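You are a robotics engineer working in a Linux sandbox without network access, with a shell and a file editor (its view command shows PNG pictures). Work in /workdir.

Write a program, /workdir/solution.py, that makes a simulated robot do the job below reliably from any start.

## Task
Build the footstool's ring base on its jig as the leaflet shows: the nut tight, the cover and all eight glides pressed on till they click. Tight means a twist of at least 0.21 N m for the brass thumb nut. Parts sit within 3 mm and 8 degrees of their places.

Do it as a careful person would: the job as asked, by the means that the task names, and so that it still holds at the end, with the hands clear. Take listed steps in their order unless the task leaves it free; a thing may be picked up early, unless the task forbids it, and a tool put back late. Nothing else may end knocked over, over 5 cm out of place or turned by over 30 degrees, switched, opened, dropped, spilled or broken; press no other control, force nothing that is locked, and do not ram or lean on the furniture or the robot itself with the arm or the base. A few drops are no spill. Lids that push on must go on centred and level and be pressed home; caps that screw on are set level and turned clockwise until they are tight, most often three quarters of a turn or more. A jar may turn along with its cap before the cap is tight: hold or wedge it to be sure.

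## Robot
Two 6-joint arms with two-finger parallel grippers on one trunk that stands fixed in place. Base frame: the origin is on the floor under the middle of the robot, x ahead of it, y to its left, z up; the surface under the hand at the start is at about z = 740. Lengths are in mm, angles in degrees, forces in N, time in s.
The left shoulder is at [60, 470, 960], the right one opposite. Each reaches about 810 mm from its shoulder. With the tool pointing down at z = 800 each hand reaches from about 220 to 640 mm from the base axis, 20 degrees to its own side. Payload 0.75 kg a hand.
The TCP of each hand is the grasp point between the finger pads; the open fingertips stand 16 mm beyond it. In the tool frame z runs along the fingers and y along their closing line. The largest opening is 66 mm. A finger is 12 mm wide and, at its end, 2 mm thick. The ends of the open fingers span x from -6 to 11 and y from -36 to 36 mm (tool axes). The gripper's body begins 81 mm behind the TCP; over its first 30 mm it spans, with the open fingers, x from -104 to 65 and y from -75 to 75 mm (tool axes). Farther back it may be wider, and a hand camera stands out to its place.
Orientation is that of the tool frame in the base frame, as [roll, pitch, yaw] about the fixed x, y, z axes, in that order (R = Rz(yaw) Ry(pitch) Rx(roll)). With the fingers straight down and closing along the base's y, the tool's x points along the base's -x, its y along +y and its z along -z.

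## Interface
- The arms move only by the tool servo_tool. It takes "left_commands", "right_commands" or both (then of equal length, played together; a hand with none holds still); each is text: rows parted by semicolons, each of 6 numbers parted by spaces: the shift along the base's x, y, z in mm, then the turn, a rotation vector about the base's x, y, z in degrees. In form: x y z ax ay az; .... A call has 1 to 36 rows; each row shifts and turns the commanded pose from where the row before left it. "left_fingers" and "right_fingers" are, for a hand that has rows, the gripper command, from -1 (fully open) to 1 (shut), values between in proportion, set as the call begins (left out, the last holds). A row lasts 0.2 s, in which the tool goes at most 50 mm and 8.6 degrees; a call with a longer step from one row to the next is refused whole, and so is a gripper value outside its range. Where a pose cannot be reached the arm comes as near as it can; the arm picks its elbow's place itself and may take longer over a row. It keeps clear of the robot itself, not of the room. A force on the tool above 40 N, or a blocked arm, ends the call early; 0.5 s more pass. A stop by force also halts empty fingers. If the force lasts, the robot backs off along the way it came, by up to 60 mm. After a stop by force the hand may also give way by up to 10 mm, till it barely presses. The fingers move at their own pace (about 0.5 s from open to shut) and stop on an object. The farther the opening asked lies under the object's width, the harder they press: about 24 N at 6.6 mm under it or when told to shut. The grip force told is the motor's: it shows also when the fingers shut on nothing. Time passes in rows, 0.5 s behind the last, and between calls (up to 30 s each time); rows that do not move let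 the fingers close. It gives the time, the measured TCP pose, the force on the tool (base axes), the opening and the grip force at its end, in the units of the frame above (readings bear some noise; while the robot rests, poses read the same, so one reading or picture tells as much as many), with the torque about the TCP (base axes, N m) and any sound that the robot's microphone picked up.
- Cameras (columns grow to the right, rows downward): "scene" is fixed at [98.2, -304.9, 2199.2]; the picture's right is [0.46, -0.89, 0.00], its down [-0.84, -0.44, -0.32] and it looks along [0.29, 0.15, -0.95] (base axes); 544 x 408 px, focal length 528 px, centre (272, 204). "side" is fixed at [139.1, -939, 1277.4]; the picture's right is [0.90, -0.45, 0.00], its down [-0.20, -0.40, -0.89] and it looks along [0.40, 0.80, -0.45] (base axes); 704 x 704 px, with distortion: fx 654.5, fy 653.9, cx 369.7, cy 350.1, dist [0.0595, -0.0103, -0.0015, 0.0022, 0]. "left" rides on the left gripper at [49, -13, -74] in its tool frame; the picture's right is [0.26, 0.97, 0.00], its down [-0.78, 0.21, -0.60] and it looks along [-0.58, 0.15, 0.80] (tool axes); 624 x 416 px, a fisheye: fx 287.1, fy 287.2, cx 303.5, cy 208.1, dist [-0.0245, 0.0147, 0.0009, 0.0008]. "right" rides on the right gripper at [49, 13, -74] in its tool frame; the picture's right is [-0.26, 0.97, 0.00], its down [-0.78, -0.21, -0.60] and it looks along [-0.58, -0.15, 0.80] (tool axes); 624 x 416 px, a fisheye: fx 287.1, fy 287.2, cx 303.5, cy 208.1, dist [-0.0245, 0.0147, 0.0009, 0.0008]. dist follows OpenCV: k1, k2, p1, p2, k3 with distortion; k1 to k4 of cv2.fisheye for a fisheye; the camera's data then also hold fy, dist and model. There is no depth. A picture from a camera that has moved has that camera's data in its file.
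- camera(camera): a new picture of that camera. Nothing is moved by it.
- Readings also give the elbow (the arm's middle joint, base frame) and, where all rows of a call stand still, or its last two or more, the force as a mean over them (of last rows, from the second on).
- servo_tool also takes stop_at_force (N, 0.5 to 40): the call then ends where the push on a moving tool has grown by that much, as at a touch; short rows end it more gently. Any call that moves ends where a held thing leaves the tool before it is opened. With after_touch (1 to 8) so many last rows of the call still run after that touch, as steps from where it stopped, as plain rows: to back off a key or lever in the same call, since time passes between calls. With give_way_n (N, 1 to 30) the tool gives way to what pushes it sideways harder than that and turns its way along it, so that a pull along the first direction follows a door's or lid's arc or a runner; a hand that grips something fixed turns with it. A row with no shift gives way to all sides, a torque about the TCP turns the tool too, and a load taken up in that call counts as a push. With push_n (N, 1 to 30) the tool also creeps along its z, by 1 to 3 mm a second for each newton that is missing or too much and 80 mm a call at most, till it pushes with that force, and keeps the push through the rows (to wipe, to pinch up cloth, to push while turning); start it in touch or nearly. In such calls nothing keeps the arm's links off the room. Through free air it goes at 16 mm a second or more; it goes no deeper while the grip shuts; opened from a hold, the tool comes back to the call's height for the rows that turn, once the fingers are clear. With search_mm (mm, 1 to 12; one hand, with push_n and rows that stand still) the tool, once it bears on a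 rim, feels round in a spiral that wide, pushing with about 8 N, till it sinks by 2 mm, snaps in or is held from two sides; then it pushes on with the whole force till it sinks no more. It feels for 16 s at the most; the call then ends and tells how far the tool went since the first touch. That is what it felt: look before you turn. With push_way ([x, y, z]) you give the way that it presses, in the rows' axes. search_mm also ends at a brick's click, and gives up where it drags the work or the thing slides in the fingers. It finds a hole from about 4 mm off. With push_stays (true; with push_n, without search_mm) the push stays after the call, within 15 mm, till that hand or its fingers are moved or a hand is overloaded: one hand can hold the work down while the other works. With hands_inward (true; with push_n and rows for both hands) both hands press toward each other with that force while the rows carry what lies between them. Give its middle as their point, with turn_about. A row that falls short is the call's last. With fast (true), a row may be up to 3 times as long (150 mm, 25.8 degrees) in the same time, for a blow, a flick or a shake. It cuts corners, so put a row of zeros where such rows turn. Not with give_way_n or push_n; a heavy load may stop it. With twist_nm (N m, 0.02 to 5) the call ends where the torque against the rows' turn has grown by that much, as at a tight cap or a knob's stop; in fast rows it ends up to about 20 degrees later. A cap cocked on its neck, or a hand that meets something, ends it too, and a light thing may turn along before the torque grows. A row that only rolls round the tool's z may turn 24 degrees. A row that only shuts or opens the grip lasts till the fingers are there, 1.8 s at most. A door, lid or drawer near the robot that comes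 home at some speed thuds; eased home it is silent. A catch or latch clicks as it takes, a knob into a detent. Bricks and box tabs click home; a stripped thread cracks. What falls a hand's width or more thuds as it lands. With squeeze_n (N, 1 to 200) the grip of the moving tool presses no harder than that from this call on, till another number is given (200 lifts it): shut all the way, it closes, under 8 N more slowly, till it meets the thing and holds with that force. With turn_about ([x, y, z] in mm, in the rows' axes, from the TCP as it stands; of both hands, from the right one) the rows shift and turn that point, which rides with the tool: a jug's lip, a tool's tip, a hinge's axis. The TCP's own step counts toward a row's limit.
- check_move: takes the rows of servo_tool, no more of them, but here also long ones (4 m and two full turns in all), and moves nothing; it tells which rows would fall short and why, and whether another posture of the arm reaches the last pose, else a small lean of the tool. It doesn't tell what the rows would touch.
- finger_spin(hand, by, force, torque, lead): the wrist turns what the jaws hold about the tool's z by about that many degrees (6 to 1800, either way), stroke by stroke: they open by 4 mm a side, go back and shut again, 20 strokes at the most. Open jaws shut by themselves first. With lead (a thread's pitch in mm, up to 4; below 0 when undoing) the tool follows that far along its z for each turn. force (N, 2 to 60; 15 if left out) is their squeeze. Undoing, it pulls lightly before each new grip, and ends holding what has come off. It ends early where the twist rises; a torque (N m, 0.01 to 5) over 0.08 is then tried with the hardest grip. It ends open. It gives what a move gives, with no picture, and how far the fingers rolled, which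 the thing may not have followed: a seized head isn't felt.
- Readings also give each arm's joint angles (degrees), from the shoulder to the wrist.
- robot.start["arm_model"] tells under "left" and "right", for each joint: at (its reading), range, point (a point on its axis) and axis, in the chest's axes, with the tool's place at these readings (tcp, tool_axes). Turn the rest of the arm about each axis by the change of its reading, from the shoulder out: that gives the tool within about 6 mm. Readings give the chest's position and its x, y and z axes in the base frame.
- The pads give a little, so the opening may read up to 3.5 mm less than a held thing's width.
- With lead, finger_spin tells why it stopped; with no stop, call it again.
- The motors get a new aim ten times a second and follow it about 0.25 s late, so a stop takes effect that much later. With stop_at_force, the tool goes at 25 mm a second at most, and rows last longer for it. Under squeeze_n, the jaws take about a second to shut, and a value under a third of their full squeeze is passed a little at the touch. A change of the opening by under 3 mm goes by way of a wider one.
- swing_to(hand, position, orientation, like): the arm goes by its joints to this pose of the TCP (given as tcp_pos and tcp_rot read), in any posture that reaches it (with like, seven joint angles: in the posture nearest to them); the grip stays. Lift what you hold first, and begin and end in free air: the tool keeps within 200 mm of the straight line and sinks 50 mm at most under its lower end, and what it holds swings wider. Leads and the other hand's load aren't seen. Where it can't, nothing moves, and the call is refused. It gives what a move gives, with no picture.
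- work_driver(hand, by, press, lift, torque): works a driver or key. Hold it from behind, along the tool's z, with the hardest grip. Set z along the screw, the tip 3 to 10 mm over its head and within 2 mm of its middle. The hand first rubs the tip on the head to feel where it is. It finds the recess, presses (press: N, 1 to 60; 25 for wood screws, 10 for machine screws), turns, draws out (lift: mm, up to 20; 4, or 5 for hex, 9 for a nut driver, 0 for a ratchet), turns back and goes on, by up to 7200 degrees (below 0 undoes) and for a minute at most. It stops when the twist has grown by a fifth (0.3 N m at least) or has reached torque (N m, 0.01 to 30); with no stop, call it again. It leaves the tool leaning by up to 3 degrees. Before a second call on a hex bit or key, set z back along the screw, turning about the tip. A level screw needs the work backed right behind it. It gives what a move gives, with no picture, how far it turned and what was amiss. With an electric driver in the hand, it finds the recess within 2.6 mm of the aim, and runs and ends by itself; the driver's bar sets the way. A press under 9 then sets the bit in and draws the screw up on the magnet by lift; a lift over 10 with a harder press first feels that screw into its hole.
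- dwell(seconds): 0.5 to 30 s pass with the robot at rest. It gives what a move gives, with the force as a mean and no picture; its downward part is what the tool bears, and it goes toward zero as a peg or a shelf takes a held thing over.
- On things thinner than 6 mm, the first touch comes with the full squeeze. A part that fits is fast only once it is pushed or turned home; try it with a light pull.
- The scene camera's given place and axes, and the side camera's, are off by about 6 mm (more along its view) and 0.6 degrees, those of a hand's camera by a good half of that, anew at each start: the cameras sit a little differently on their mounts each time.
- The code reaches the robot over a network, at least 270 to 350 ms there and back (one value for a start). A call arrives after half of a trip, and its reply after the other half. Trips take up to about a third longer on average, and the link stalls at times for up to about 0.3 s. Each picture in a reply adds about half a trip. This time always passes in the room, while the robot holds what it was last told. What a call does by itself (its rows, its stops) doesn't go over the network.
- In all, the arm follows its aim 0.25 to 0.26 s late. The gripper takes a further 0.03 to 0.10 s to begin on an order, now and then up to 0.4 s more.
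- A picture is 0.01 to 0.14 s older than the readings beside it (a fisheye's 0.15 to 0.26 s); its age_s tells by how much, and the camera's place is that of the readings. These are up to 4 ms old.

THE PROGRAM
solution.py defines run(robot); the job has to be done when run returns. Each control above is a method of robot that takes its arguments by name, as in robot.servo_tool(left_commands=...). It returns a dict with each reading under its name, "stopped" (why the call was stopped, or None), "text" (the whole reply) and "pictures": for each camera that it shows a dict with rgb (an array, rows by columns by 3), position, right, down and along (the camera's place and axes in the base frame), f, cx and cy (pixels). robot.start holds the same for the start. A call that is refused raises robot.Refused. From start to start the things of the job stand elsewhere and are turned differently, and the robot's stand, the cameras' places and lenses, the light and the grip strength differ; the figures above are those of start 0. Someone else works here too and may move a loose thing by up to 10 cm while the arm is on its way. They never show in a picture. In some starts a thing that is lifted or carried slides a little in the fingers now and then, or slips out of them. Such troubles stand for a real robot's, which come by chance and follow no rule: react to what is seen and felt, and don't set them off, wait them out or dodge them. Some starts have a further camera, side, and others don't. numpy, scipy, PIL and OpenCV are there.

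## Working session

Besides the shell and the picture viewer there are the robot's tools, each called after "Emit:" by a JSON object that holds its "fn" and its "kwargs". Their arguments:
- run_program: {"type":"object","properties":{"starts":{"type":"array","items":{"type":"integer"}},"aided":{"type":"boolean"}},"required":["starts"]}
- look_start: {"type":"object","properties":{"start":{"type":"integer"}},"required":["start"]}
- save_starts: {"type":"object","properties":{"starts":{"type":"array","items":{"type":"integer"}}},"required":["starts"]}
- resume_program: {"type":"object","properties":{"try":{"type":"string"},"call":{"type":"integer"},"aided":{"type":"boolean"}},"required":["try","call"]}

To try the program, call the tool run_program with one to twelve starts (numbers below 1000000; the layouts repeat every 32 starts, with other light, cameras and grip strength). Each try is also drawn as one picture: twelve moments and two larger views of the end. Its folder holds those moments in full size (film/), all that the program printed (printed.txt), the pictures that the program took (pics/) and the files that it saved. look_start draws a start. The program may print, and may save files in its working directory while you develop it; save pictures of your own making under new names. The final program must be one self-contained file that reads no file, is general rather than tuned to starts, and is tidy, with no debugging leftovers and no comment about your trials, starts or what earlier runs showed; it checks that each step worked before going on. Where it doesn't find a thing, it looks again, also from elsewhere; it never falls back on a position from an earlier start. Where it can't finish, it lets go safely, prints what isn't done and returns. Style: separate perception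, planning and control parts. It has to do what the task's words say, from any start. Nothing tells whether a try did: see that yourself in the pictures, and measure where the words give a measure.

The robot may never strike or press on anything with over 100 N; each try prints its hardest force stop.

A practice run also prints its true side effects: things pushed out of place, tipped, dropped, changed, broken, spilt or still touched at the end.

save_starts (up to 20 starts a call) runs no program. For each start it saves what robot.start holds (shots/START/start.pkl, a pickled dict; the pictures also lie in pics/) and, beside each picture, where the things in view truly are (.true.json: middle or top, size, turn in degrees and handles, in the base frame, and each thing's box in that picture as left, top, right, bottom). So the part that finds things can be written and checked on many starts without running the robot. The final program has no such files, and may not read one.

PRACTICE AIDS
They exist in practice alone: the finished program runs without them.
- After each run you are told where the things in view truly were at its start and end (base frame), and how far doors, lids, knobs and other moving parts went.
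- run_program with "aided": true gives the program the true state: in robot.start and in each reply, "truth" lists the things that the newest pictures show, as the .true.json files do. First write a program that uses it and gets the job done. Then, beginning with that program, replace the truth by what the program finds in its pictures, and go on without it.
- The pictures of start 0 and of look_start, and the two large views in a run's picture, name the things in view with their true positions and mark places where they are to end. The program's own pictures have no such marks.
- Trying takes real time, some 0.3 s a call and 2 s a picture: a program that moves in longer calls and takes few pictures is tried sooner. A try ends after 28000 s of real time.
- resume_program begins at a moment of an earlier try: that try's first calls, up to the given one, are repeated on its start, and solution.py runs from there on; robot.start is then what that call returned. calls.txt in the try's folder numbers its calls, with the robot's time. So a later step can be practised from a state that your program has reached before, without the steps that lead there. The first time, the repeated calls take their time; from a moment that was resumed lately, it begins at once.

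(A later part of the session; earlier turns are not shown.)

```bash
cd /workdir && cat src/m_arm.py src/n_eyes.py
```

```text
# ======================================================================================
# Control: the arms
# ======================================================================================

class Arm:
    """Moves one arm along joint paths, leading each joint by the slack of its friction."""

    SLACK = vec(0.3, 0.75, 0.4, 0.12, 0.15, 0.22)
    GIVE = vec(0.73, 0.225, 0.2, 0.6, 0.48, 3.0)  # degrees for each N m
    MAX_ROWS = 36

    def __init__(self, robot, side):
        self.robot, self.side = robot, side
        self.nominal = self.linkage = Linkage(side)
        self.load = self.grasp = None  # the part in the hand, and the tool's pose in its frame
        self.slack, self.free, self.clicked = self.SLACK.copy(), False, False
        self.take(robot.start)
        self.forget_aim()

    def take(self, reply):
        self.reply = reply
        turn = Rotation.from_euler("xyz", self.reading("tcp_rot"), degrees=True)
        self.q = self.nominal.joints(pose(self.reading("tcp_pos"), turn.as_matrix()), nearest=True)
        sounds = str(reply.get("heard", ""))
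        if "snap" in sounds or "pop" in sounds:
            self.clicked = sounds.rfind("snap") > sounds.rfind("pop")
        if self.load:
            self.load.frame = self.tool @ inverse(self.grasp)

    def reading(self, name):
        return np.array(self.reply[f"{self.side}_{name}"], float)

    @property
    def tool(self):
        return self.linkage.tool(self.q)

    @property
    def width(self):
        return float(self.reading("width"))

    @property
    def flipped(self):
        return self.reading("joint angles")[5] < 0

    def send(self, aims, opening=None, **options):
        """Plays commanded poses, one a row. Tells whether no twist has cut them short."""
        if opening is not None:
            options[f"{self.side}_fingers"] = float(np.clip(1 - 2 * opening / WIDEST, -1, 1))
        rows = []
        for start, end in zip([self.aim] + aims, aims):
            step = step_between(start, end)
            count = int(max(norm(step[:3]) / 49, norm(step[3:]) / 8.5)) + 1
            rows += [np.round(step / count, 3)] * count
        for first in range(0, len(rows), self.MAX_ROWS):
            some = rows[first:first + self.MAX_ROWS]
            text = ";".join(" ".join(f"{value:.3f}" for value in row) for row in some)
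            self.take(self.robot.servo_tool(**{f"{self.side}_commands": text}, **options))
            for row in some:
                self.aim = nudged(self.aim, row)
            hitch = self.reply["stopped"] or next((k for k in self.reply if "reach" in k), None)
            if hitch:
                self.forget_aim()
            if self.load and self.width < 5:
                dropped, self.load = self.load, None
                raise Trouble(f"the {dropped.shape.name} slipped out of the fingers")
            if hitch and "twist_nm" in options:
                return False
            if hitch:
                raise Trouble(f"the {self.side} arm was stopped: {hitch}")
        return True

    def unflip(self, joints):
        """Takes a wrist that has turned over back to these joint angles."""
        goal = self.nominal.tool(joints)
        angles = Rotation.from_matrix(goal[:3, :3]).as_euler("xyz", degrees=True)
        self.take(self.robot.swing_to(
            hand=self.side, position=goal[:3, 3].tolist(), orientation=angles.tolist(),
            like=np.insert(joints, 2, 0).tolist()))
        self.forget_aim()

    def forget_aim(self):
        self.aim = self.nominal.tool(self.q)
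        self.sense, self.run = np.zeros(6), np.zeros(6)

    def lead(self, path, least=0.06):
        """The joint commands under which the joints themselves run along this path."""
        command, rest, commands = self.nominal.joints(self.aim, nearest=True), self.q, []
        for q in path:
            moves = np.abs(q - rest) > least
            sense = np.where(moves, np.sign(q - rest), self.sense)
            self.run = self.run * (sense == self.sense) + moves * np.abs(q - rest)
            self.sense, rest = sense, np.where(moves, q, rest)
            command = np.where(moves, q + sense * self.slack, command)
            commands.append(command)
        return commands

    def follow(self, path, free=True, **options):
        """Runs along a joint path and eases to a halt; `free` says that it ends in free air."""
        if not np.isfinite(path).all():
            raise Trouble(f"the {self.side} arm doesn't reach that far")
        *path, end = [self.q] + list(path)
        while abs(end - path[-1]) @ self.linkage.SWEEP > 8:
            path.append(end + 0.35 * (path[-1] - end))
        before = self.sense * (self.run > 1) * self.free
        done = self.send([self.nominal.tool(q) for q in self.lead(path[1:] + [end, end])], **options)
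        self.free = done and free
        if self.free:
            self.learn_lag((before * self.sense < 0) & (self.run > 1))
        return done

    def learn_lag(self, turned_back):
        """Splits how far each joint trails into its slack and an error of the aim."""
        surprise = self.nominal.joints(self.aim, nearest=True) - self.q - self.sense * self.slack
        growth = 0.12 * turned_back * (self.run < 12) * np.clip(self.sense * surprise, -0.5, 0.5)
        self.slack = np.clip(self.slack + growth, 0.4 * self.SLACK, 2 * self.SLACK)
        self.aim = self.nominal.tool(self.q + self.sense * self.slack)

    def line(self, goal, pace):
        """The joint path on which the tool goes straight, `pace` mm a row."""
        step = step_between(self.tool, goal)
        count = int(max(norm(step[:3]) / pace, norm(step[3:]) / 6)) + 1
        tools = [nudged(self.tool, step * (k + 1) / count) for k in range(count)]
        return self.linkage.joints(np.array(tools))

    def move(self, goal, pace=12, **options):
        self.follow(self.line(goal, pace), **options)

    def settle(self, goal, within=0.8, tries=4):
        """Brings the tool to a pose nearby, correcting till it is there."""
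        for _ in range(tries + 1):
            miss = step_between(self.tool, goal)
            if norm(miss[:3] * (1, 1, 0.4)) < within and norm(miss[3:]) < within:
                break
            self.move(goal)

    def shut(self):
        self.send([self.aim] * 3, 0)

    def let_go(self, opening):
        self.load = None
        self.send([self.aim] * 3, opening)

    def push(self, force):
        """Presses down with this force, beyond the joints' friction, from where the tool rests."""
        tip = apply(self.tool, (PAD_MIDDLE, 0, FINGERTIP - 4))
        torques = np.degrees(self.linkage.jacobian(self.q, tip)[:3].T @ (-force * UP)) / 1000
        beyond = self.GIVE * torques
        goal = self.nominal.tool(self.q + beyond + np.clip(3 * beyond, -self.slack, self.slack))
        step = step_between(self.aim, goal)
        self.send([nudged(self.aim, step * share) for share in (0.35, 0.7, 1, 1)])
        self.free = False

    def relax(self):
        """Takes the command back to where the tool is."""
        rest = self.nominal.tool(self.q)
        self.send([nudged(self.aim, step_between(self.aim, rest) / 2), rest])
        self.sense, self.run = np.zeros(6), np.zeros(6)


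class Arms:
    """Moves either arm about the bench, with the other one out of the way."""

    def __init__(self, robot):
        self.by_side = {side: Arm(robot, side) for side in Calibration.SIDES}
        self.bench = None

    def __iter__(self):
        return iter(self.by_side.values())

    @property
    def linkages(self):
        return {arm.side: arm.linkage for arm in self}

    def other(self, arm):
        return next(other for other in self if other is not arm)

    def nearest(self, point):
        return min(self, key=lambda arm: arm.linkage.reach(point))

    def travel(self, arm, joints, alone=True):
        """Takes an arm to these joint angles. An empty hand opens on the way."""
        other = self.other(arm)
        if alone:
            self.park(other)
        if arm.flipped:
            arm.follow(np.linspace(arm.q, raised(arm.linkage, arm.q, TABLE + 260), 12)[1:])
            arm.unflip(PARKED)
        balls = hand_balls(grasps_of(arm.load.shape).opening if arm.load else WIDEST)
        if arm.load:
            held = part_balls(arm.load.shape)
            balls = np.r_[balls, np.c_[apply(inverse(arm.grasp), held[:, :3]), held[:, 3]]]
        things = (self.bench.things(arm.load) if self.bench else []) + [Thing(HAND, other.tool)]
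        path = route(arm.linkage, arm.q, joints, balls, Obstacles(things))
        if path is None:
            raise Trouble(f"the {arm.side} arm has no clear way")
        arm.follow(path, opening=None if arm.load else WIDEST)

    def travel_to(self, arm, tool, alone=True):
        joints = arm.linkage.joints(tool)
        if not np.isfinite(joints).all():
            raise Trouble(f"the {arm.side} arm doesn't reach that far")
        self.travel(arm, joints, alone)

    def park(self, *arms):
        for arm in arms:
            if abs(arm.q - PARKED).max() > 4:
                self.travel(arm, PARKED, alone=False)
# ======================================================================================
# Control: looking
# ======================================================================================

class Eyes:
    """Takes the pictures from which the picture of the bench is kept up to date."""

    def __init__(self, robot, arms):
        self.robot, self.arms, self.mounts = robot, arms, None

    @property
    def bench(self):
        return self.arms.bench

    def picture(self, camera):
        return Picture(self.robot.camera(camera=camera)["pictures"][camera])

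    def shot(self, arm):
        return Shot(arm.side, arm.q, arm.width, self.picture(arm.side))

    def developed(self, shot):
        linkage = self.arms.linkages[shot.side]
        return self.bench.add_colours(shot.develop(self.mounts[shot.side], linkage))

    def look(self, arm):
        return self.developed(self.shot(arm))

    def survey(self, views, shift=(0, 0, 0)):
        """Shots of the whole bench, each arm taking its own side."""
        shots = []
        for arm, (ahead, aside, *view) in itertools.product(self.arms, views):
            point = self.bench.home[:3, 3] + vec(ahead, -aside * arm.linkage.sign, 10) + shift
            joints = view_joints(arm.linkage, point, *view)
            if joints is not None:
                self.arms.travel(arm, joints)
                shots.append(self.shot(arm))
        return shots

    def get_bearings(self):
        """Finds the jig, learns the arms' errors from it, and finds the fixtures and parts."""
        fixed = [name for name in ("scene", "side") if name in self.robot.start["pictures"]]
        for cameras in (fixed[:1], fixed, fixed + ["left", "right"]):
            self.arms.park(*self.arms)
            self.arms.bench = Bench(find_jig([self.picture(camera) for camera in cameras]))
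            shots = self.survey(SURVEY)
            by_side = {arm.side: [s for s in shots if s.side == arm.side] for arm in self.arms}
            if not all(by_side.values()):
                continue
            self.mounts = {side: find_mount(some) for side, some in by_side.items()}
            calibration = Calibration(self.mounts, self.bench.home)
            if calibration.learn(shots):
                break
        else:
            raise Trouble("the jig wasn't found")
        for arm in self.arms:
            arm.linkage = calibration.linkages[arm.side]
        self.arms.bench = Bench(calibration.jig)
        pictures = [self.developed(shot) for shot in shots]
        self.bench.find_fixtures(pictures)
        self.bench.find_parts(pictures)

    def search_bench(self, turn):
        """Seeks all loose parts afresh; each turn looks from slightly different places."""
        pictures = [self.developed(shot) for shot in self.survey(SURVEY, 35 * level(137 * turn))]
        self.bench.loose.clear()
        self.bench.find_fixtures(pictures)
        self.bench.find_parts(pictures)

    def look_round(self, point, distance, count, *without):
        """Pictures of a point from several sides."""
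        arm, pictures = self.arms.nearest(point), []
        obstacles = Obstacles(self.bench.things(*without))
        for joints in views_of(arm.linkage, point, distance, count, obstacles):
            self.arms.travel(arm, joints)
            pictures.append(self.look(arm))
        return pictures

    def inspect(self, part):
        """Tells from nearby how a loose part lies, or seeks it round about if it has gone."""
        others = self.bench.things(part)
        distance = 170 + part.shape.extent
        if part.middle[2] < TABLE + PIN_TOP + 15:
            pictures = self.look_round(part.middle, distance, 3, part)
            found = identify(part, pictures, others) if pictures else Fit(part.frame)
            if is_convincing(part.shape, found, pictures, others):
                part.frame, part.sure = on_floor(part.shape, found.frame, others), True
                return
        else:
            pictures = []
        self.bench.loose.remove(part)
        pictures += self.look_round(vec(*part.middle[:2], TABLE + 25), 340, 3)
        for found in self.bench.find_parts(pictures, [part.shape]):
            found.failures = part.failures
        raise Trouble(f"a {part.shape.name} isn't where it was")

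    def confirm(self, part, arm):
        """Corrects a part's pose from the hand that is about to take it."""
        picture, others = self.look(arm), self.bench.things(part)
        found = track(part, Doubt(pose(part.middle), 2, 2, 1, 2, 2, 2), [picture], others)
        seen = Thing(part.shape, found.frame)
        inverted = tilt_of(seen.frame) < 30 and seems_inverted(seen, [picture])
        if inverted or not is_convincing(part.shape, found, [picture], others):
            raise Trouble(f"a {part.shape.name} doesn't lie as it did")
        part.frame = on_floor(part.shape, found.frame, others)

    def check_grasp(self, arm, picture):
        """Corrects how the part lies in the hand."""
        part, pads = arm.load, arm.tool @ pose((PAD_MIDDLE, 0, FINGERTIP - 4))
        found = track(part, Doubt(pads, 2.5, 0.4, 2.5, 2, 5, 2), [picture], ())
        if found.merit < 1.3:
            guesses = Doubt(pads).poses(part.frame, lattice(x=(6, 6), ry=(20, 20)))
            fits = [track(Thing(part.shape, guess), Doubt(pads, 4, 0.6, 4, 6, 10, 6), [picture], ())
                    for guess in guesses]
            found = max([found] + fits, key=lambda one: one.merit + 0.1 * (one is found))
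        if found.share > 0.4:
            part.frame, arm.grasp = found.frame, inverse(found.frame) @ arm.tool

    def check_jig(self, picture, near, shift=1.5):
        """Corrects the jig's pose as this picture sees it. Tells whether it was there."""
        jig = self.bench.jig
        self.bench.move_jig(pose((*jig.frame[:2, 3], TABLE), rot(UP * heading(jig.frame[:3, 0]))))
        doubt = Doubt(pose(near), shift, shift, 1.5, 0.3, 0.3, shift / 2)
        found = track(jig, doubt, [picture], self.bench.things(jig))
        if found.share > 0.45:
            self.bench.move_jig(found.frame)
        return found.share > 0.45

    def check_seat(self, seat, picture):
        """Corrects the poses of the jig, and of the hub if the seat is on its stud."""
        if not self.check_jig(picture, seat.frame[:3, 3]):
            self.find_jig_again()
            raise Trouble("the jig has moved")
        hub = seat.base
        if hub.shape is HUB:
            doubt = Doubt(seat.frame, 0.6, 0.6, 0.2, 0.1, 0.1, 0.5)
            hub.frame = fit(hub, doubt, [picture], self.bench.things(hub)).frame

    def find_jig_again(self):
        jig = self.bench.jig
        pictures = self.look_round(jig.frame[:3, 3] + UP * PIN_TOP, 300, 2)
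        yaws = heading(jig.frame[:3, 0]) + np.arange(-30, 31, 5)
        if pictures:
            self.bench.move_jig(search_table(JIG, jig.frame[:3, 3], pictures, 112, 7, yaws, 3))
        if not any([self.check_jig(picture, jig.middle, 4) for picture in pictures]):
            raise Trouble("the jig wasn't found")

    def sits_right(self, part, seat, picture):
        """Whether a part that was let go lies in its seat. Its pose is corrected either way."""
        self.check_seat(seat, picture)
        others = self.bench.things(part)
        doubt = Doubt(seat.frame @ pose(part.shape.middle), 1.5, 1.5, 1.5, 3, 2, 2)
        found = track(Thing(part.shape, seat.frame), doubt, [picture], others)
        part.frame = found.frame
        aside, above = misfit(part, seat)
        return (is_convincing(part.shape, found, [picture], others)
                and aside < 2.7 and above < 3 and tilt_of(found.frame) < 7)
```

```bash
cd /workdir && cat src/o_hands.py src/p_job.py
```

```text
# ======================================================================================
# Control: handling the parts
# ======================================================================================

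class Hands:
    """Picks parts up, passes them on, sets them down and presses them home."""

    STAND_OFF = 35

    def __init__(self, arms, eyes):
        self.arms, self.eyes, self.bench = arms, eyes, arms.bench

    def withdraw(self, arm, opening):
        """Opens the fingers a little and draws the hand back."""
        arm.let_go(opening)
        arm.relax()
        arm.move(backed_off(arm.tool, self.STAND_OFF))

    def carry(self, part, seats):
        """Takes a part one step on its way to one of the seats. Returns the arm and the place."""
        arm = next((arm for arm in self.arms if arm.load is part), None)
        if arm is None and not part.sure:
            self.eyes.inspect(part)
        way = Way(part, seats, self.bench, self.arms.linkages)
        part.sure = False
        arm = arm or self.pick(part, way)
        for _ in range(4):
            stop = way.next_stop(arm.side, arm.grasp)
            if isinstance(stop, Seat):
                self.put(arm, way, stop)
                return arm, stop
            if stop is None:
                break
            arm = self.hand_over(arm, stop)
        self.lay_down(arm)
        raise Trouble(f"the {part.shape.name} lay badly in the hand")

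    def pick(self, part, way):
        choice = way.first_grasp()
        if choice is None:
            raise Trouble(f"no hand gets at the {part.shape.name}")
        side, approach, grasp, opening = choice
        arm = self.arms.by_side[side]
        self.arms.travel_to(arm, backed_off(part.frame @ approach, self.STAND_OFF))
        self.eyes.confirm(part, arm)
        self.grip(arm, part.frame @ approach, opening, part.shape)
        arm.load, arm.grasp = part, grasp
        closing = arm.tool[:3, 1]
        arm.move(shifted(arm.tool, 28 * unit(UP - closing * closing[2])), 9)
        return arm

    def grip(self, arm, tool, opening, shape):
        """Brings the open fingers round a thing, shuts them, and checks by their width."""
        arm.send([arm.aim], opening)
        near = backed_off(tool, 5)
        arm.move(backed_off(tool, 16))
        arm.settle(backed_off(tool, 16), within=1.5, tries=1)
        arm.move(near, 5)
        if norm(step_between(arm.tool, near)[:3]) < 5:
            arm.settle(near, within=1.2, tries=1)
            arm.move(tool, 3, free=False)
            arm.shut()
            if min(abs(arm.width - width) for width in GRIP_WIDTHS[shape]) < 3:
                return
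        self.withdraw(arm, opening)
        raise Trouble(f"the fingers missed the {shape.name}")

    def put(self, arm, way, seat):
        """Looks at the part and its seat from close by, lowers it in and lets go."""
        part = arm.load
        tool = way.release(arm.side, arm.grasp, seat)[1]
        self.arms.travel_to(arm, way.lookout(arm.side, arm.grasp, tool, seat))
        picture = self.eyes.look(arm)
        self.eyes.check_grasp(arm, picture)
        if seat.depth:
            self.eyes.check_seat(seat, picture)
        cost, tool = way.release(arm.side, arm.grasp, seat, arm.tool)
        if np.isinf(cost):
            raise Trouble(f"the {part.shape.name} has turned in the fingers")
        arm.clicked = False
        if seat.depth:
            self.insert(arm, tool, seat.depth)
        else:
            arm.settle(shifted(tool, 5 * UP), within=1.5, tries=2)
            arm.move(shifted(tool, -0.5 * UP), 3, free=False)
        if part.shape is GLIDE and seat.depth:
            self.press_till_click(arm, (4, 7, 10))
        self.withdraw(arm, way.grasps.opening)

    def insert(self, arm, tool, depth):
        """Lowers the held part into its seat, trying a little to each side if it stands on top."""
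        for aside in [0 * UP] + [1.6 * level(angle) for angle in (0, 180, 90, 270)]:
            goal = shifted(tool, aside)
            arm.settle(shifted(goal, UP * (depth + 3)))
            arm.move(shifted(goal, -UP), 3, free=False)
            if arm.tool[2, 3] > tool[2, 3] + 1 and not arm.clicked:
                arm.push(2.5)
            if arm.tool[2, 3] < tool[2, 3] + 3 or arm.clicked:
                return
            arm.relax()
            arm.move(shifted(arm.tool, UP * (tool[2, 3] + depth + 5 - arm.tool[2, 3])), 6)
        raise Trouble(f"the {arm.load.shape.name} didn't go into its seat")

    @staticmethod
    def press_till_click(arm, forces):
        for force in forces:
            if not arm.clicked:
                arm.push(force)

    def press_home(self, part):
        """Presses on a part's top with shut fingertips. Tells whether it clicked."""
        top = apply(part.frame, UP * part.shape.height)
        side, tool = best_poke(top, self.arms.linkages, Obstacles(self.bench.things(part)))
        arm = self.arms.by_side[side]
        self.arms.travel_to(arm, shifted(tool, 25 * UP))
        arm.shut()
        arm.clicked = False
        arm.settle(shifted(tool, 4 * UP), within=1.2)
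        arm.move(shifted(tool, -UP), 2, free=False)
        self.press_till_click(arm, (4, 8, 12, 17))
        arm.relax()
        arm.move(shifted(arm.tool, 28 * UP))
        return arm.clicked

    def hand_over(self, giver, handover):
        part, taker = giver.load, self.arms.other(giver)
        self.arms.travel_to(giver, handover.tool)
        planned = part.frame
        self.eyes.check_grasp(giver, self.eyes.look(giver))
        if norm(step_between(planned @ handover.grasp, part.frame @ handover.grasp)) > 10:
            raise Trouble(f"the {part.shape.name} has turned in the fingers")
        self.arms.travel_to(taker, backed_off(part.frame @ handover.grasp, 45), alone=False)
        picture, others = self.eyes.look(taker), [Thing(HAND, giver.tool)]
        found = track(part, Doubt(pose(part.middle), 3, 3, 3, 1.5, 1.5, 1.5), [picture], others)
        if found.share < 0.4:
            raise Trouble(f"the {taker.side} hand didn't see the {part.shape.name}")
        opening = grasps_of(part.shape).opening
        self.grip(taker, found.frame @ handover.grasp, opening, part.shape)
        taker.load, taker.grasp = part, handover.grasp
        self.withdraw(giver, opening)
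        self.arms.park(giver)
        return taker

    def lay_down(self, arm):
        """Lowers the held part onto a free spot, however it lies in the hand, and lets go."""
        part = arm.load
        tool = drop_off(part, arm.grasp, arm.linkage, self.bench)
        self.arms.travel_to(arm, shifted(tool, 25 * UP))
        arm.move(tool, 5, free=False)
        self.withdraw(arm, grasps_of(part.shape).opening)

    def slide_jig(self, angle, goal):
        """Takes the jig by its ring at an angle, and slides it to the goal."""
        jig = self.bench.jig
        side, grasp = ring_grasp(angle, goal, self.bench, self.arms.linkages)
        arm = self.arms.by_side[side]
        self.arms.travel_to(arm, backed_off(jig.frame @ grasp, self.STAND_OFF + 15))
        self.eyes.check_seat(Seat(jig, grasp), self.eyes.look(arm))
        self.grip(arm, jig.frame @ grasp, RING_OPENING, RING)
        start, way = arm.tool, (goal - jig.frame)[:3, 3] * (1, 1, 0)
        try:
            for _ in range(50):
                gone = (arm.tool - start)[:3, 3] @ unit(way)
                if gone > norm(way) - 2:
                    break
                ahead = shifted(start, unit(way) * min(gone + 10, norm(way)))
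                lacking = arm.linkage.joints(ahead, nearest=True) - arm.q
                command = arm.nominal.joints(arm.aim, nearest=True)
                arm.send([arm.nominal.tool(command + share * lacking) for share in (0.5, 1)])
        finally:
            arm.relax()
            self.bench.move_jig(shifted(jig.frame, (arm.tool - start)[:3, 3] * (1, 1, 0)))
            self.withdraw(arm, RING_OPENING)
        self.eyes.find_jig_again()


class NutRunner:
    """Screws the nut down with an upright hand, stroke by stroke."""

    TIGHT, WANTED = 0.21, 0.27  # N m
    STROKE = 140  # degrees to either side of the wrist's middle
    TRAVEL = 360 * (THREAD_START - NUT_SEAT) / THREAD_PITCH

    def __init__(self, hands):
        self.hands, self.hub = hands, hands.bench.fitted_part(HUB)
        self.arm = hands.arms.nearest(self.hub.middle)
        self.turned, self.idle_twists = 0, []

    def tool(self, spin, turned):
        height = np.interp(turned, (0, self.TRAVEL), (THREAD_START, NUT_SEAT))
        middle = apply(self.hub.frame, UP * (height + NUT.height / 2))
        return pinch(middle, self.arm.linkage.outward(middle) - spin, 0, 3.5) @ pose(0.5 * EX)

    def spin(self):
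        return self.arm.q[5] * self.arm.linkage.sign

    def twist(self):
        return abs(self.arm.reading("ft_torque")[2])

    def take_hold(self):
        """Turns the open hand back over the nut, and grips it."""
        arm, goal = self.arm, self.tool(-self.STROKE, self.turned)
        spins = np.arange(self.spin(), -self.STROKE, -8.2)[1:]
        tools = [shifted(self.tool(spin, self.turned), 3 * UP) for spin in [*spins, -self.STROKE]]
        arm.follow(arm.linkage.joints(np.array(tools)))
        arm.settle(goal, within=0.9, tries=2)
        arm.shut()
        if abs(arm.width - GRIP_WIDTHS[NUT][0]) > 3:
            raise Trouble("the fingers missed the nut")

    def stroke(self):
        """Turns clockwise. Tells whether the nut ran freely all the way."""
        arm, start = self.arm, self.spin()
        tools = [self.tool(turn - self.STROKE, self.turned + turn)
                 for turn in np.linspace(0, 2 * self.STROKE - 10, 34)[1:]]
        free = arm.follow(arm.linkage.joints(np.array(tools)), free=False, twist_nm=0.13)
        self.turned += self.spin() - start
        if free:
            self.idle_twists.append(self.twist())
        return free

    def tighten(self):
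        """Turns on in small steps. Returns the greatest twist beyond that of free running."""
        arm, start, most = self.arm, self.spin(), 0
        idle = np.median(self.idle_twists or [0.13])
        for _ in range(30):
            if most >= self.WANTED or self.spin() > min(start + 30, 165):
                break
            arm.send([arm.aim @ turning(UP * (1.5 if most < 0.1 else 0.7))] * 2)
            most = max(most, self.twist() - idle)
        self.turned += self.spin() - start
        return most

    def run(self):
        """Returns the twist at which the nut was left."""
        arm, eyes = self.arm, self.hands.eyes
        start = arm.linkage.joints(self.tool(-self.STROKE, self.turned), nearest=True)
        self.hands.arms.travel(arm, raised(arm.linkage, start, self.tool(0, 0)[2, 3] + 35))
        eyes.check_seat(Seat(self.hub, pose(UP * NUT_SEAT)), eyes.look(arm))
        arm.move(shifted(self.tool(-self.STROKE, self.turned), 8 * UP), opening=NUT_OPENING)
        twists = []
        try:
            for _ in range(12):
                self.take_hold()
                if not self.stroke():
                    twists.append(self.tighten())
                    if twists[-1] >= self.WANTED or len(twists) == 3:
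                        break
                arm.let_go(NUT_OPENING)
                arm.relax()
        finally:
            arm.let_go(NUT_OPENING)
            arm.relax()
            self.hands.arms.travel(arm, raised(arm.linkage, arm.q, arm.tool[2, 3] + 40))
        return max(twists, default=0)
# ======================================================================================
# The job
# ======================================================================================

class Job:
    """Goes through the leaflet's steps, checking each and trying again where it failed."""

    TRIES = 9

    def __init__(self, robot):
        self.robot, self.arms = robot, Arms(robot)
        self.eyes = Eyes(robot, self.arms)
        self.bench = self.hands = self.nut_runner = None
        self.searches = 0

    def steps(self):
        def fitting(shape, text):
            return [(text, functools.partial(self.fit, shape))] * PARTS[shape]

        return [("finding the jig and the parts", self.begin),
                ("bringing the jig within reach", self.draw_jig_near),
                *fitting(HUB, "the hub into its nest"),
                *fitting(LEG, "a leg onto its pins"),
                *fitting(DISC, "the clamp disc onto the stud"),
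                ("the nut onto the stud and tight", self.fasten_nut),
                *fitting(COVER, "the cover pressed on"),
                *fitting(GLIDE, "a glide pressed on"),
                ("the jig back in its place", self.return_jig)]

    def persist(self, step):
        """Repeats a step until it tells that it is done."""
        trouble = Trouble("it took too many moves")
        for _ in range(self.TRIES):
            try:
                if any(step() for _ in range(6)):
                    return
            except (Trouble, self.robot.Refused) as latest:
                trouble = latest
        raise Trouble(trouble)

    def begin(self):
        self.eyes.get_bearings()
        self.bench, self.hands = self.arms.bench, Hands(self.arms, self.eyes)
        return True

    def draw_jig_near(self):
        pull = plan_pull(self.bench, self.arms.linkages)
        if pull is None:
            return True
        waiting = [arm.load for arm in self.arms if arm.load] + pull.in_the_way
        if waiting:
            self.carry(waiting[0], places_aside(waiting[0], pull, self.bench, self.arms.linkages))
        else:
            self.hands.slide_jig(pull.angle, pull.goal)
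        return False

    def return_jig(self):
        way = apply(inverse(self.bench.jig.frame), self.bench.home[:3, 3])
        if norm(way) < 25:
            return True
        self.hands.slide_jig(heading(-way), self.bench.home)
        return False

    def carry(self, part, seats):
        try:
            return self.hands.carry(part, seats)
        except Trouble:
            part.failures += 1
            raise

    def next_part(self, shape):
        """The part in a hand, else the loose part of this shape that is easiest to take."""
        for arm in self.arms:
            if arm.load and arm.load.failures % 3 == 2:
                self.hands.lay_down(arm)
            elif arm.load:
                return arm.load
        parts = [part for part in self.bench.loose if part.shape is shape]
        if all(part.failures > 3 for part in parts):
            self.searches += 1
            self.eyes.search_bench(self.searches)
            parts = [part for part in self.bench.loose if part.shape is shape]
        if not parts:
            raise Trouble(f"no loose {shape.name} was found")
        return min(parts, key=lambda part: awkwardness(part, self.bench))

    def fit(self, shape):
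        part, seats = self.next_part(shape), free_seats(shape, self.bench)
        arm, seat = self.carry(part, seats)
        if seat not in seats:
            return False
        clicked = arm.clicked
        arm.let_go(WIDEST)
        if not self.eyes.sits_right(part, seat, self.eyes.look(arm)) and not clicked:
            raise Trouble(f"the {shape.name} doesn't sit right")
        if shape in (COVER, GLIDE) and not (clicked or self.hands.press_home(part)):
            raise Trouble(f"the {shape.name} didn't click")
        part.frame = seated(part, seat)
        self.bench.loose.remove(part)
        self.bench.fitted.append(part)
        return True

    def fasten_nut(self):
        if self.bench.missing(NUT):
            if self.fit(NUT):
                self.nut_runner = NutRunner(self.hands)
            return False
        runner, nut = self.nut_runner, self.bench.fitted_part(NUT)
        twist = runner.run()
        seat = Seat(runner.hub, pose(UP * NUT_SEAT))
        if not self.eyes.sits_right(nut, seat, self.eyes.look(runner.arm)):
            raise Trouble("the nut didn't run down")
        nut.frame = seat.frame
        if twist < runner.TIGHT:
            raise Trouble(f"the nut took only {twist:.2f} N m")
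        return True

    def finish(self):
        """Lets go of whatever is held and takes the hands clear."""
        for arm in self.arms:
            try:
                if arm.load:
                    self.hands.lay_down(arm)
                self.arms.park(arm)
            except (Trouble, self.robot.Refused) as trouble:
                print(f"The {arm.side} hand isn't clear: {trouble}.")


def run(robot):
    job = Job(robot)
    steps = job.steps()
    try:
        while steps:
            job.persist(steps[0][1])
            del steps[0]
    except Trouble as trouble:
        print(f"Stopped, as {trouble}. Not done: {'; '.join(text for text, _ in steps)}.")
    else:
        print("The ring base is built.")
    finally:
        job.finish()
```

```bash
cd /workdir && cat src/j_grasps.py src/k_seats.py
```

```text
# ======================================================================================
# Planning: grasps, and the way of a part to its seat
# ======================================================================================

GRIP_WIDTHS = {HUB: [55], LEG: [16.4, 9], DISC: [53], NUT: [31], COVER: [42], GLIDE: [21], RING: [24]}
RING_OPENING, NUT_OPENING = 38, 44


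def pinch(point, yaw, pitch, beyond):
    """The tool pose whose pads meet on a point, with the fingertips `beyond` mm past it."""
    return pointing(point, yaw, pitch) @ pose((-PAD_MIDDLE, 0, beyond - FINGERTIP))


def round_grasps(shape):
    """Kinds of grasp across a round part: one for each pitch, and on the hub for each yaw."""
    middle, half = (FLANGE_TOP - 5, 9) if shape is HUB else (shape.height / 2, shape.height / 2)
    period = shape.period or 10
    for pitch, first in itertools.product(range(-177, 180, 6), range(0, period, 10)):
        slant = wrap(pitch, 90 if half > 7 else 180)
        room = min(0.85 * half - 0.4, 6.3) - 5.3 * abs(sind(slant))
        beyond = np.clip(room / cosd(slant), 0, 6)
        tools = [pinch(UP * middle, yaw, pitch, beyond) for yaw in range(first, 360, period)]
        yield tools, np.full(len(tools), max(3 - beyond, 0) / 2)


def leg_grasps():
    """Kinds of grasp on a leg's flanks and on its flats, each with a few sideways leans."""
    leans = vec(0, -7, 7, -14, 14, -20, 20)
    for x, side, pitch, spin in itertools.product(
            range(32, 97, 16), range(0, 360, 90), range(-60, 61, 10), (0, 180)):
        slope = np.degrees(np.arctan(leg_height(x, 1)))
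        section = pose((x, 0, leg_height(x)), rot(EY * -slope))
        beyond = (6.5 if side % 180 else 3.5) - 4 * abs(sind(pitch))
        tool = pinch(0 * UP, spin, pitch, beyond)
        yield ([section @ turning(EX * (side + lean)) @ tool for lean in leans],
               (leans / 11) ** 2 + ((x - 64) / 45) ** 2)


class Grasps:
    """Tool poses in a part's frame, by kind and variant.

    Whichever variant of a kind it is taken with, the part lies the same way in the hand."""

    def __init__(self, shape):
        self.opening = GRIP_WIDTHS[shape][0] + 11
        kinds = leg_grasps() if shape is LEG else round_grasps(shape)
        tools, costs = map(np.array, zip(*kinds))
        balls = hand_balls(self.opening)
        distances = cKDTree(shape.dots).query(apply_each(tools[:, 0], balls[:, :3]))[0]
        clear = (distances - balls[:, 3]).min(1) > 1.5
        self.tools, self.costs = tools[clear], costs[clear]

    def pair_costs(self):
        """For any two kinds, how awkward it is for both hands to hold the part at once."""
        tips, palms = (apply_each(self.tools[:, 0], UP[None] * z)[:, 0] for z in (12, -90))
        apart, wide = norm(tips[:, None] - tips), norm(palms[:, None] - palms)
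        costs = 2 * ramp(-wide, -210, -150) ** 2 + ramp(-apart, -45, -30)
        return np.where((apart > 30) & (wide > 150), costs, np.inf)


grasps_of = functools.lru_cache(maxsize=None)(Grasps)


@functools.lru_cache(maxsize=None)
def like_poses(shape):
    """Poses, relative to its seat, in which a part may be let go, and what each one costs."""
    if shape is LEG:
        rolls = np.arange(-14, 15, 2.0)
        return np.array([turning(LEG_CHORD * roll, 3 * UP) for roll in rolls]), (rolls / 7) ** 2
    yaws = np.arange(0, 360, shape.period or 5)
    return np.array([turning(UP * yaw) for yaw in yaws]), np.zeros(len(yaws))


def backed_off(tool, distance):
    return tool @ pose(-UP * distance)


def strain(linkage, tools, opening, obstacles, in_air=False):
    """How awkward each tool pose is for an arm; infinite where it is out of reach or collides."""
    shape, tools = tools.shape[:-2], tools.reshape(-1, 4, 4)
    slants = np.degrees(np.arccos(np.clip(-tools[:, 2, 2], -1, 1))) * (not in_air)
    costs, good = np.full(len(tools), np.inf), np.flatnonzero(slants < 57)
    joints = linkage.joints(tools[good])
    fine = linkage.allows(joints)
    for near in (shifted(tools[good], 30 * UP), backed_off(tools[good], 35)):
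        near = linkage.joints(near)
        fine &= linkage.allows(near) & (abs(near - joints).max(1) < 30)
    good, joints = good[fine], joints[fine]
    if len(good):
        margins = np.minimum(joints - linkage.LOW, linkage.HIGH - joints)
        gaps = obstacles.gaps(tools[good], hand_balls(opening), 8)
        costs[good] = ((slants[good] / 38) ** 2 + 0.7 * (ramp(-margins, -18, 0) ** 2).sum(1)
                       + 0.5 * (joints[:, 5] / 170) ** 2
                       + np.where(gaps > -1, ((8 - gaps) / 4) ** 2, np.inf))
    return costs.reshape(shape)


@dataclass(eq=False)
class Seat:
    """A place for a part, on the thing `base`. It slides down into it by `depth`."""
    base: Thing
    local: np.ndarray
    depth: float = 0

    @property
    def frame(self):
        return self.base.frame @ self.local


def free_spots(footprint, radius, shared, bench, linkages, obstacles):
    """Spots with room round a footprint's points: a handy one for each arm, and some for both."""
    x, y = np.mgrid[-192:200:8, -480:560:8]
    spots = apply(bench.home, np.c_[x.ravel(), y.ravel(), 0 * x.ravel()])
    spots[:, 2] = floor_under(spots, obstacles.things)
    points = spots[:, None] + footprint
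    room = [obstacles.distances(points + UP * z, radius + 50) - 12 for z in (35, 65, 95)]
    room += [obstacles.distances(points + 3 * UP, radius + 38), bench.margin(points)]
    room = np.min(room, (0, 2)) - radius
    spots, room = spots[room > 7], room[room > 7]
    reaches = [linkage.reach(spots) for linkage in linkages.values()]
    wishes = [(1, abs(reach - 440) / 4 - room) for reach in reaches]
    for count, costs in wishes + [(shared, np.max(reaches, 0) - 2 * room)]:
        for _ in range(count):
            if np.isfinite(costs).any():
                spot = spots[costs.argmin()]
                costs = np.where(norm(spots - spot) > 65, costs, np.inf)
                yield spot


def resting_places(part, bench, linkages, obstacles):
    """Seats on the bench or its boards where a part can wait."""
    shape = part.shape
    if shape is LEG:
        places = [(spot, rot(UP * yaw) @ rot(EY * 19)) for line in range(0, 180, 30)
                  for spot in free_spots(np.outer(np.linspace(-66, 66, 7), level(line)), 16, 1,
                                         bench, linkages, obstacles) for yaw in (line, line + 180)]
    else:
        radius = 1.1 * norm(shape.mesh.points[:, :2]).max()
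        places = []
        for spot in free_spots(np.zeros((1, 3)), radius, 7, bench, linkages, obstacles):
            turns = attitudes((0,), range(0, shape.period or 1, 30))
            if tilt_of(part.frame) > 60 and shape in (GLIDE, COVER) and bench.margin(spot) > 60:
                turns += attitudes((90,)) + attitudes((180,), ways=1)
            places += [(spot, turn) for turn in turns]
    ground, seats = Thing(None, np.eye(4)), []
    for spot, turn in places:
        lowest = ((shape.mesh.points - shape.middle) @ turn[2]).min()
        seats.append(Seat(ground, centred(shape, spot - UP * lowest, turn).frame))
    return seats


@dataclass
class Handover:
    """The giving hand's tool pose, and the other hand's grasp."""
    tool: np.ndarray
    grasp: np.ndarray


class Way:
    """The cheapest ways for a part to one of some seats.

    Where no grasp suits both ends, it goes by resting places, or a leg from hand to hand."""

    REGRASP, HANDOVER = 4, 5
    MEETING = vec(420, 0, 1010)

    def __init__(self, part, seats, bench, linkages):
        self.part, self.bench, self.linkages = part, bench, linkages
        self.grasps, self.obstacles = grasps_of(part.shape), Obstacles(bench.things(part))
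        self.stops = {seat: 0 for seat in seats}  # with what is left to pay from each
        self.to_go = np.min([self.costs_at(seat.frame, 2).min(2) for seat in seats], 0)
        self.widened = False

    def costs_at(self, frame, fussiness=1, opening=None):
        """By arm, kind and variant: the cost of holding the part in this pose."""
        tools = frame @ self.grasps.tools
        return np.array([strain(linkage, tools, opening or self.grasps.opening, self.obstacles)
                         for linkage in self.linkages.values()]) + fussiness * self.grasps.costs

    def widen(self):
        """Takes resting places and handovers into account."""
        if self.widened:
            return
        self.widened = True
        places = resting_places(self.part, self.bench, self.linkages, self.obstacles)
        tables = [self.costs_at(place.frame).min(2) for place in places]
        risks = [ramp(-self.bench.margin(place.frame[:3, 3]), -60, -20) for place in places]
        for _ in range(4):
            for place, table, risk in zip(places, tables, risks):
                self.stops[place] = self.REGRASP + risk + (table + self.to_go).min()
                self.to_go = np.minimum(self.to_go, table + self.stops[place])
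            if self.part.shape is LEG:
                passed = (self.grasps.pair_costs + self.to_go[::-1, None]).min(2)
                self.to_go = np.minimum(self.to_go, passed + self.HANDOVER)

    def first_grasp(self):
        """The arm's side, the grasp as made and as the part then lies, and the opening; or None."""
        random = np.random.default_rng(self.part.failures)
        openings = self.grasps.opening, self.grasps.opening - 5
        costs = np.array([self.costs_at(self.part.frame, 1, opening) + 2.5 * k
                          for k, opening in enumerate(openings)])
        costs += min(self.part.failures, 3) * random.random(costs.shape[1:])
        if (costs + self.to_go[..., None]).min() > costs.min() + self.REGRASP:
            self.widen()
        costs += self.to_go[..., None]
        tight, arm, kind, variant = best = np.unravel_index(costs.argmin(), costs.shape)
        if np.isinf(costs[best]):
            return None
        return list(self.linkages)[arm], *self.grasps.tools[kind, [variant, 0]], openings[tight]

    def release(self, side, grasp, seat, like=None):
        """The cost and the tool pose of the best way to bring the held part into a seat."""
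        poses, costs = like_poses(self.part.shape)
        tools = seat.frame @ poses @ grasp
        costs = costs + strain(self.linkages[side], tools, self.grasps.opening, self.obstacles)
        if like is not None:
            turns = np.array([norm(step_between(like, tool)[3:]) for tool in tools])
            costs += np.where(turns < 35, (turns / 15) ** 2, np.inf)
        return costs.min(), tools[costs.argmin()]

    def lookout(self, side, grasp, tool, seat):
        """A tool pose above a seat from which the camera sees past the held part, if it can."""
        linkage, shape = self.linkages[side], self.part.shape
        above = shifted(tool, UP * min(seat.depth + 15, 30))
        for shift in (0, 10, 20, 30) if seat.depth and shape is not LEG else ():
            option = shifted(above, -shift * level(heading(tool[:3, 0])))
            held = Thing(shape, option @ inverse(grasp))
            target = seat.frame[None, :3, 3] + UP * (seat.depth + 4)
            if (linkage.allows(linkage.joints(option))
                    and self.obstacles.gaps(option[None], hand_balls(self.grasps.opening), 9) > 8
                    and not hidden(target, apply(option, SIGHT_LINE[0]), [held])[0]):
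                return option
        return above

    def next_stop(self, side, grasp):
        """Where the held part goes next: a seat, a resting place, a handover, or None."""
        options = [(self.release(side, grasp, seat)[0] + rest, seat)
                   for seat, rest in self.stops.items() if rest < np.inf]
        if min(cost for cost, _ in options) > self.REGRASP + 1:
            if not self.widened:
                self.widen()
                return self.next_stop(side, grasp)
            if self.part.shape is LEG:
                options += itertools.islice(self.handovers(side, grasp), 12)
        cost, stop = min(options, key=lambda option: option[0])
        return stop if cost < np.inf else None

    def handovers(self, side, grasp):
        """Ways to pass the held part to the other hand, with their costs, likeliest first."""
        giver = list(self.linkages).index(side)
        kind = norm((self.grasps.tools[:, 0] - grasp) * (30, 30, 30, 1)).sum(1).argmin()
        rests = self.grasps.pair_costs[kind] + self.to_go[1 - giver] + self.HANDOVER
        balls = hand_balls(WIDEST)
        holding = hand_balls(self.grasps.opening)
        for other in np.argsort(rests)[:np.isfinite(rests).sum()]:
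            taking = self.grasps.tools[other, 0]
            apart = norm(apply(taking, balls[:, :3])[:, None] - apply(grasp, holding[:, :3]))
            gap = (apart - balls[:, 3:] - holding[:, 3]).min()
            if gap < 12:
                continue
            left, right = (grasp, taking) if giver == 0 else (taking, grasp)
            lined_up = turning(turn_onto(right[:3, 2] - left[:3, 2], EY)) @ pose(-LEG.middle)
            frames = np.array([pose(self.MEETING, rot(EX * roll)) @ lined_up
                               for roll in range(0, 360, 10)])
            costs = sum(strain(linkage, frames @ tool, WIDEST, self.obstacles, in_air=True)
                        for linkage, tool in zip(self.linkages.values(), (left, right)))
            if costs.min() < np.inf:
                yield (rests[other] + costs.min() / 2 + 20 / gap - 1,
                       Handover(frames[costs.argmin()] @ grasp, taking))


def awkwardness(part, bench):
    """Ranks loose parts: those that lie upright, on top and near the jig's front come first."""
    points = apply(part.frame, part.shape.dots)
    others = [other for other in bench.loose if other is not part]
    covered = hidden(points[::15], part.middle + 1000 * UP, others).any()
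    return (200 * covered + 100 * part.failures + min(tilt_of(part.frame), 60)
            - part.middle[2] / 2 + part.middle[0] / 20)


def best_tool(tools, linkages, costs):
    """The arm's side and the one of the tool poses for which costs(linkage) is least."""
    table = np.array([costs(linkage) for linkage in linkages.values()])
    if np.isinf(table.min()):
        raise Trouble("no arm gets there")
    arm, index = np.unravel_index(table.argmin(), table.shape)
    return list(linkages)[arm], tools[index]


def best_poke(point, linkages, obstacles):
    """The arm's side and the tool pose with which shut fingertips stand on a point."""
    tools = np.array([pinch(point + UP * 5 * sind(pitch), yaw, pitch, 0)
                      for pitch in range(0, 50, 6) for yaw in range(0, 360, 10)])
    return best_tool(tools, linkages, lambda linkage: strain(linkage, tools, 0, obstacles))


def ring_grasp(angle, goal, bench, linkages):
    """The arm's side and the grasp on the ring with which to slide the jig to a goal."""
    spots = [(at, 0.1 * abs(at - angle)) for at in angle + np.arange(-12, 13, 2.0)]
    grasps, costs = map(np.array, zip(*[
        (pinch(level(at) * RING_RADIUS + UP * (RING_TOP - 8), at + side, pitch, 6), cost)
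        for at, cost in spots for side in (90, -90) for pitch in range(-40, 41, 10)]))
    jig, obstacles = bench.jig.frame, Obstacles(bench.things())
    beyond = Obstacles(bench.fixtures[1:])
    way = (goal - jig)[:3, 3]

    def total(linkage):
        across = sind(heading(way) - linkage.outward((jig @ grasps[0])[:3, 3]))
        return (costs + 3 * across ** 2 + strain(linkage, jig @ grasps, RING_OPENING, obstacles)
                + strain(linkage, shifted(jig, way) @ grasps, RING_OPENING, beyond))

    return best_tool(grasps, linkages, total)


def drop_off(part, grasp, linkage, bench):
    """A tool pose that brings a held part down onto a free spot, as near upright as it can."""
    obstacles, linkages = Obstacles(bench.things(part)), {linkage.side: linkage}
    points = apply(inverse(grasp), part.shape.mesh.points)
    tools = []
    for radius in (part.shape.extent, part.shape.extent / 2):
        for spot in free_spots(np.zeros((1, 3)), radius, 0, bench, linkages, obstacles):
            for pitch in range(-30, 46, 5):
                tool = pointing(spot, linkage.outward(spot), pitch)
                offsets = apply(tool, points) - spot
                tools.append(shifted(tool, -vec(*offsets[:, :2].mean(0), offsets[:, 2].min() - 1)))
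    tools = np.array(tools).reshape(-1, 4, 4)
    costs = np.arange(len(tools)) / 10 + [tilt_of(tool @ inverse(grasp)) / 5 for tool in tools]
    return best_tool(tools, linkages, lambda _: costs + strain(
        linkage, shifted(tools, 3 * UP), grasps_of(part.shape).opening, obstacles))[1]
# ======================================================================================
# Planning: the seats of the parts, and where the jig has to stand
# ======================================================================================

LEG_TOP = FLANGE_TOP + 10
NUT_SEAT = LEG_TOP + DISC.height
THREAD_START, THREAD_PITCH = STUD_TOP - 4, 1.25
UPRIGHT_REACH = 588  # from a shoulder, with the fingers straight down over the stud


def free_seats(shape, bench):
    """The seats on the jig that still lack a part of this shape."""
    jig = bench.jig
    if shape is HUB:
        seats = [Seat(jig, pose(UP * PLATE_TOP), 11)]
    elif shape is GLIDE:
        seats = [Seat(jig, pose(level(angle) * RING_RADIUS + UP * (RING_TOP + 11)), 8)
                 for angle in range(0, 360, 45)]
    elif shape is LEG:
        seats = [leg_seat(angle, bench) for angle in range(45, 360, 90)]
    else:
        height = {DISC: LEG_TOP, NUT: THREAD_START, COVER: NUT_SEAT + 1}[shape]
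        seats = [Seat(bench.fitted_part(HUB), pose(UP * height), STUD_TOP + 1 - height)]
    taken = [part.frame[:3, 3] for part in bench.fitted if part.shape is shape]
    return [seat for seat in seats if all(norm(seat.frame[:3, 3] - place) > 14 for place in taken)]


def leg_seat(angle, bench):
    """From the hub's pin to the ring's long pin at this angle."""
    hub = inverse(bench.jig.frame) @ bench.fitted_part(HUB).frame
    twist = wrap(heading(hub[:3, 0]), 90)
    inner = hub[:3, 3] * (1, 1, 0) + level(angle + twist) * HUB_PINS
    span = level(angle) * RING_RADIUS - inner
    origin = inner + unit(span) * (norm(span) - LEG_SPAN) / 2 + UP * (PLATE_TOP + FLANGE_TOP)
    return Seat(bench.jig, pose(origin, rot(UP * heading(span))), PIN_TOP - RING_TOP)


def misfit(part, seat):
    """How far a part is off its seat at worst: sideways and upward."""
    ends = [(0, 0, 5), (LEG_SPAN, 0, 45)] if part.shape is LEG else [(0, 0, 0)]
    offsets = apply(inverse(seat.frame) @ part.frame, ends) - ends
    return norm(offsets[:, :2]).max(), offsets[:, 2].max()


def seated(part, seat):
    """The pose of a part that lies level in its seat. Only the hub's play there matters."""
    if part.shape is not HUB:
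        return seat.frame
    local = inverse(seat.frame) @ part.frame
    return seat.frame @ pose(np.clip(local[:3, 3], -1, 1) * (1, 1, 0), rot(UP * heading(local[:3, 0])))


@dataclass
class Pull:
    """A slide of the jig by the ring's point at `angle`, and the parts in its way."""
    angle: float
    goal: np.ndarray
    in_the_way: list


def plan_pull(bench, linkages):
    """The least slide of the jig that lets a hand stand upright over the stud, or None."""
    def reaches(frame):
        return [linkage.reach(frame[:3, 3]) for linkage in linkages.values()]

    def touches(frame, thing, margin):
        points = apply(inverse(frame) @ thing.frame, thing.shape.dots)
        return (abs(points[:, :2]) < PLATE_HALF + margin).all(1).any()

    if min(reaches(bench.jig.frame)) < UPRIGHT_REACH:
        return None
    boards = [thing for thing in bench.fixtures if thing.shape in (TRAY, RACK)]
    options = []
    for angle in (152, 158, 164, 170, 175, 180, 185, 190):
        in_the_way = []
        for length in range(10, 170, 5):
            goal = bench.jig.frame @ pose(level(angle) * length)
            in_the_way += [part for part in bench.loose
                           if part not in in_the_way and touches(goal, part, 6)]
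            if min(reaches(goal)) < UPRIGHT_REACH - 8:
                cost = ((length / 10) ** 2 + sum(part.shape.extent / 2 for part in in_the_way)
                        + 200 * sum(touches(goal, board, 6) for board in boards)
                        + max(reaches(goal)[0] - UPRIGHT_REACH, 0))
                options.append((cost, Pull(angle, goal, in_the_way)))
                break
    return min(options, key=lambda option: option[0], default=(0, None))[1]


def places_aside(part, pull, bench, linkages):
    """Resting places for a part that are clear of the jig before and after a pull."""
    obstacles = Obstacles(bench.things(part) + [Thing(JIG, pull.goal)])
    places = resting_places(part, bench, linkages, obstacles)
    return [place for place in places
            if floor_under(apply(place.frame, [part.shape.middle]), obstacles.things) < TABLE + 10]
```

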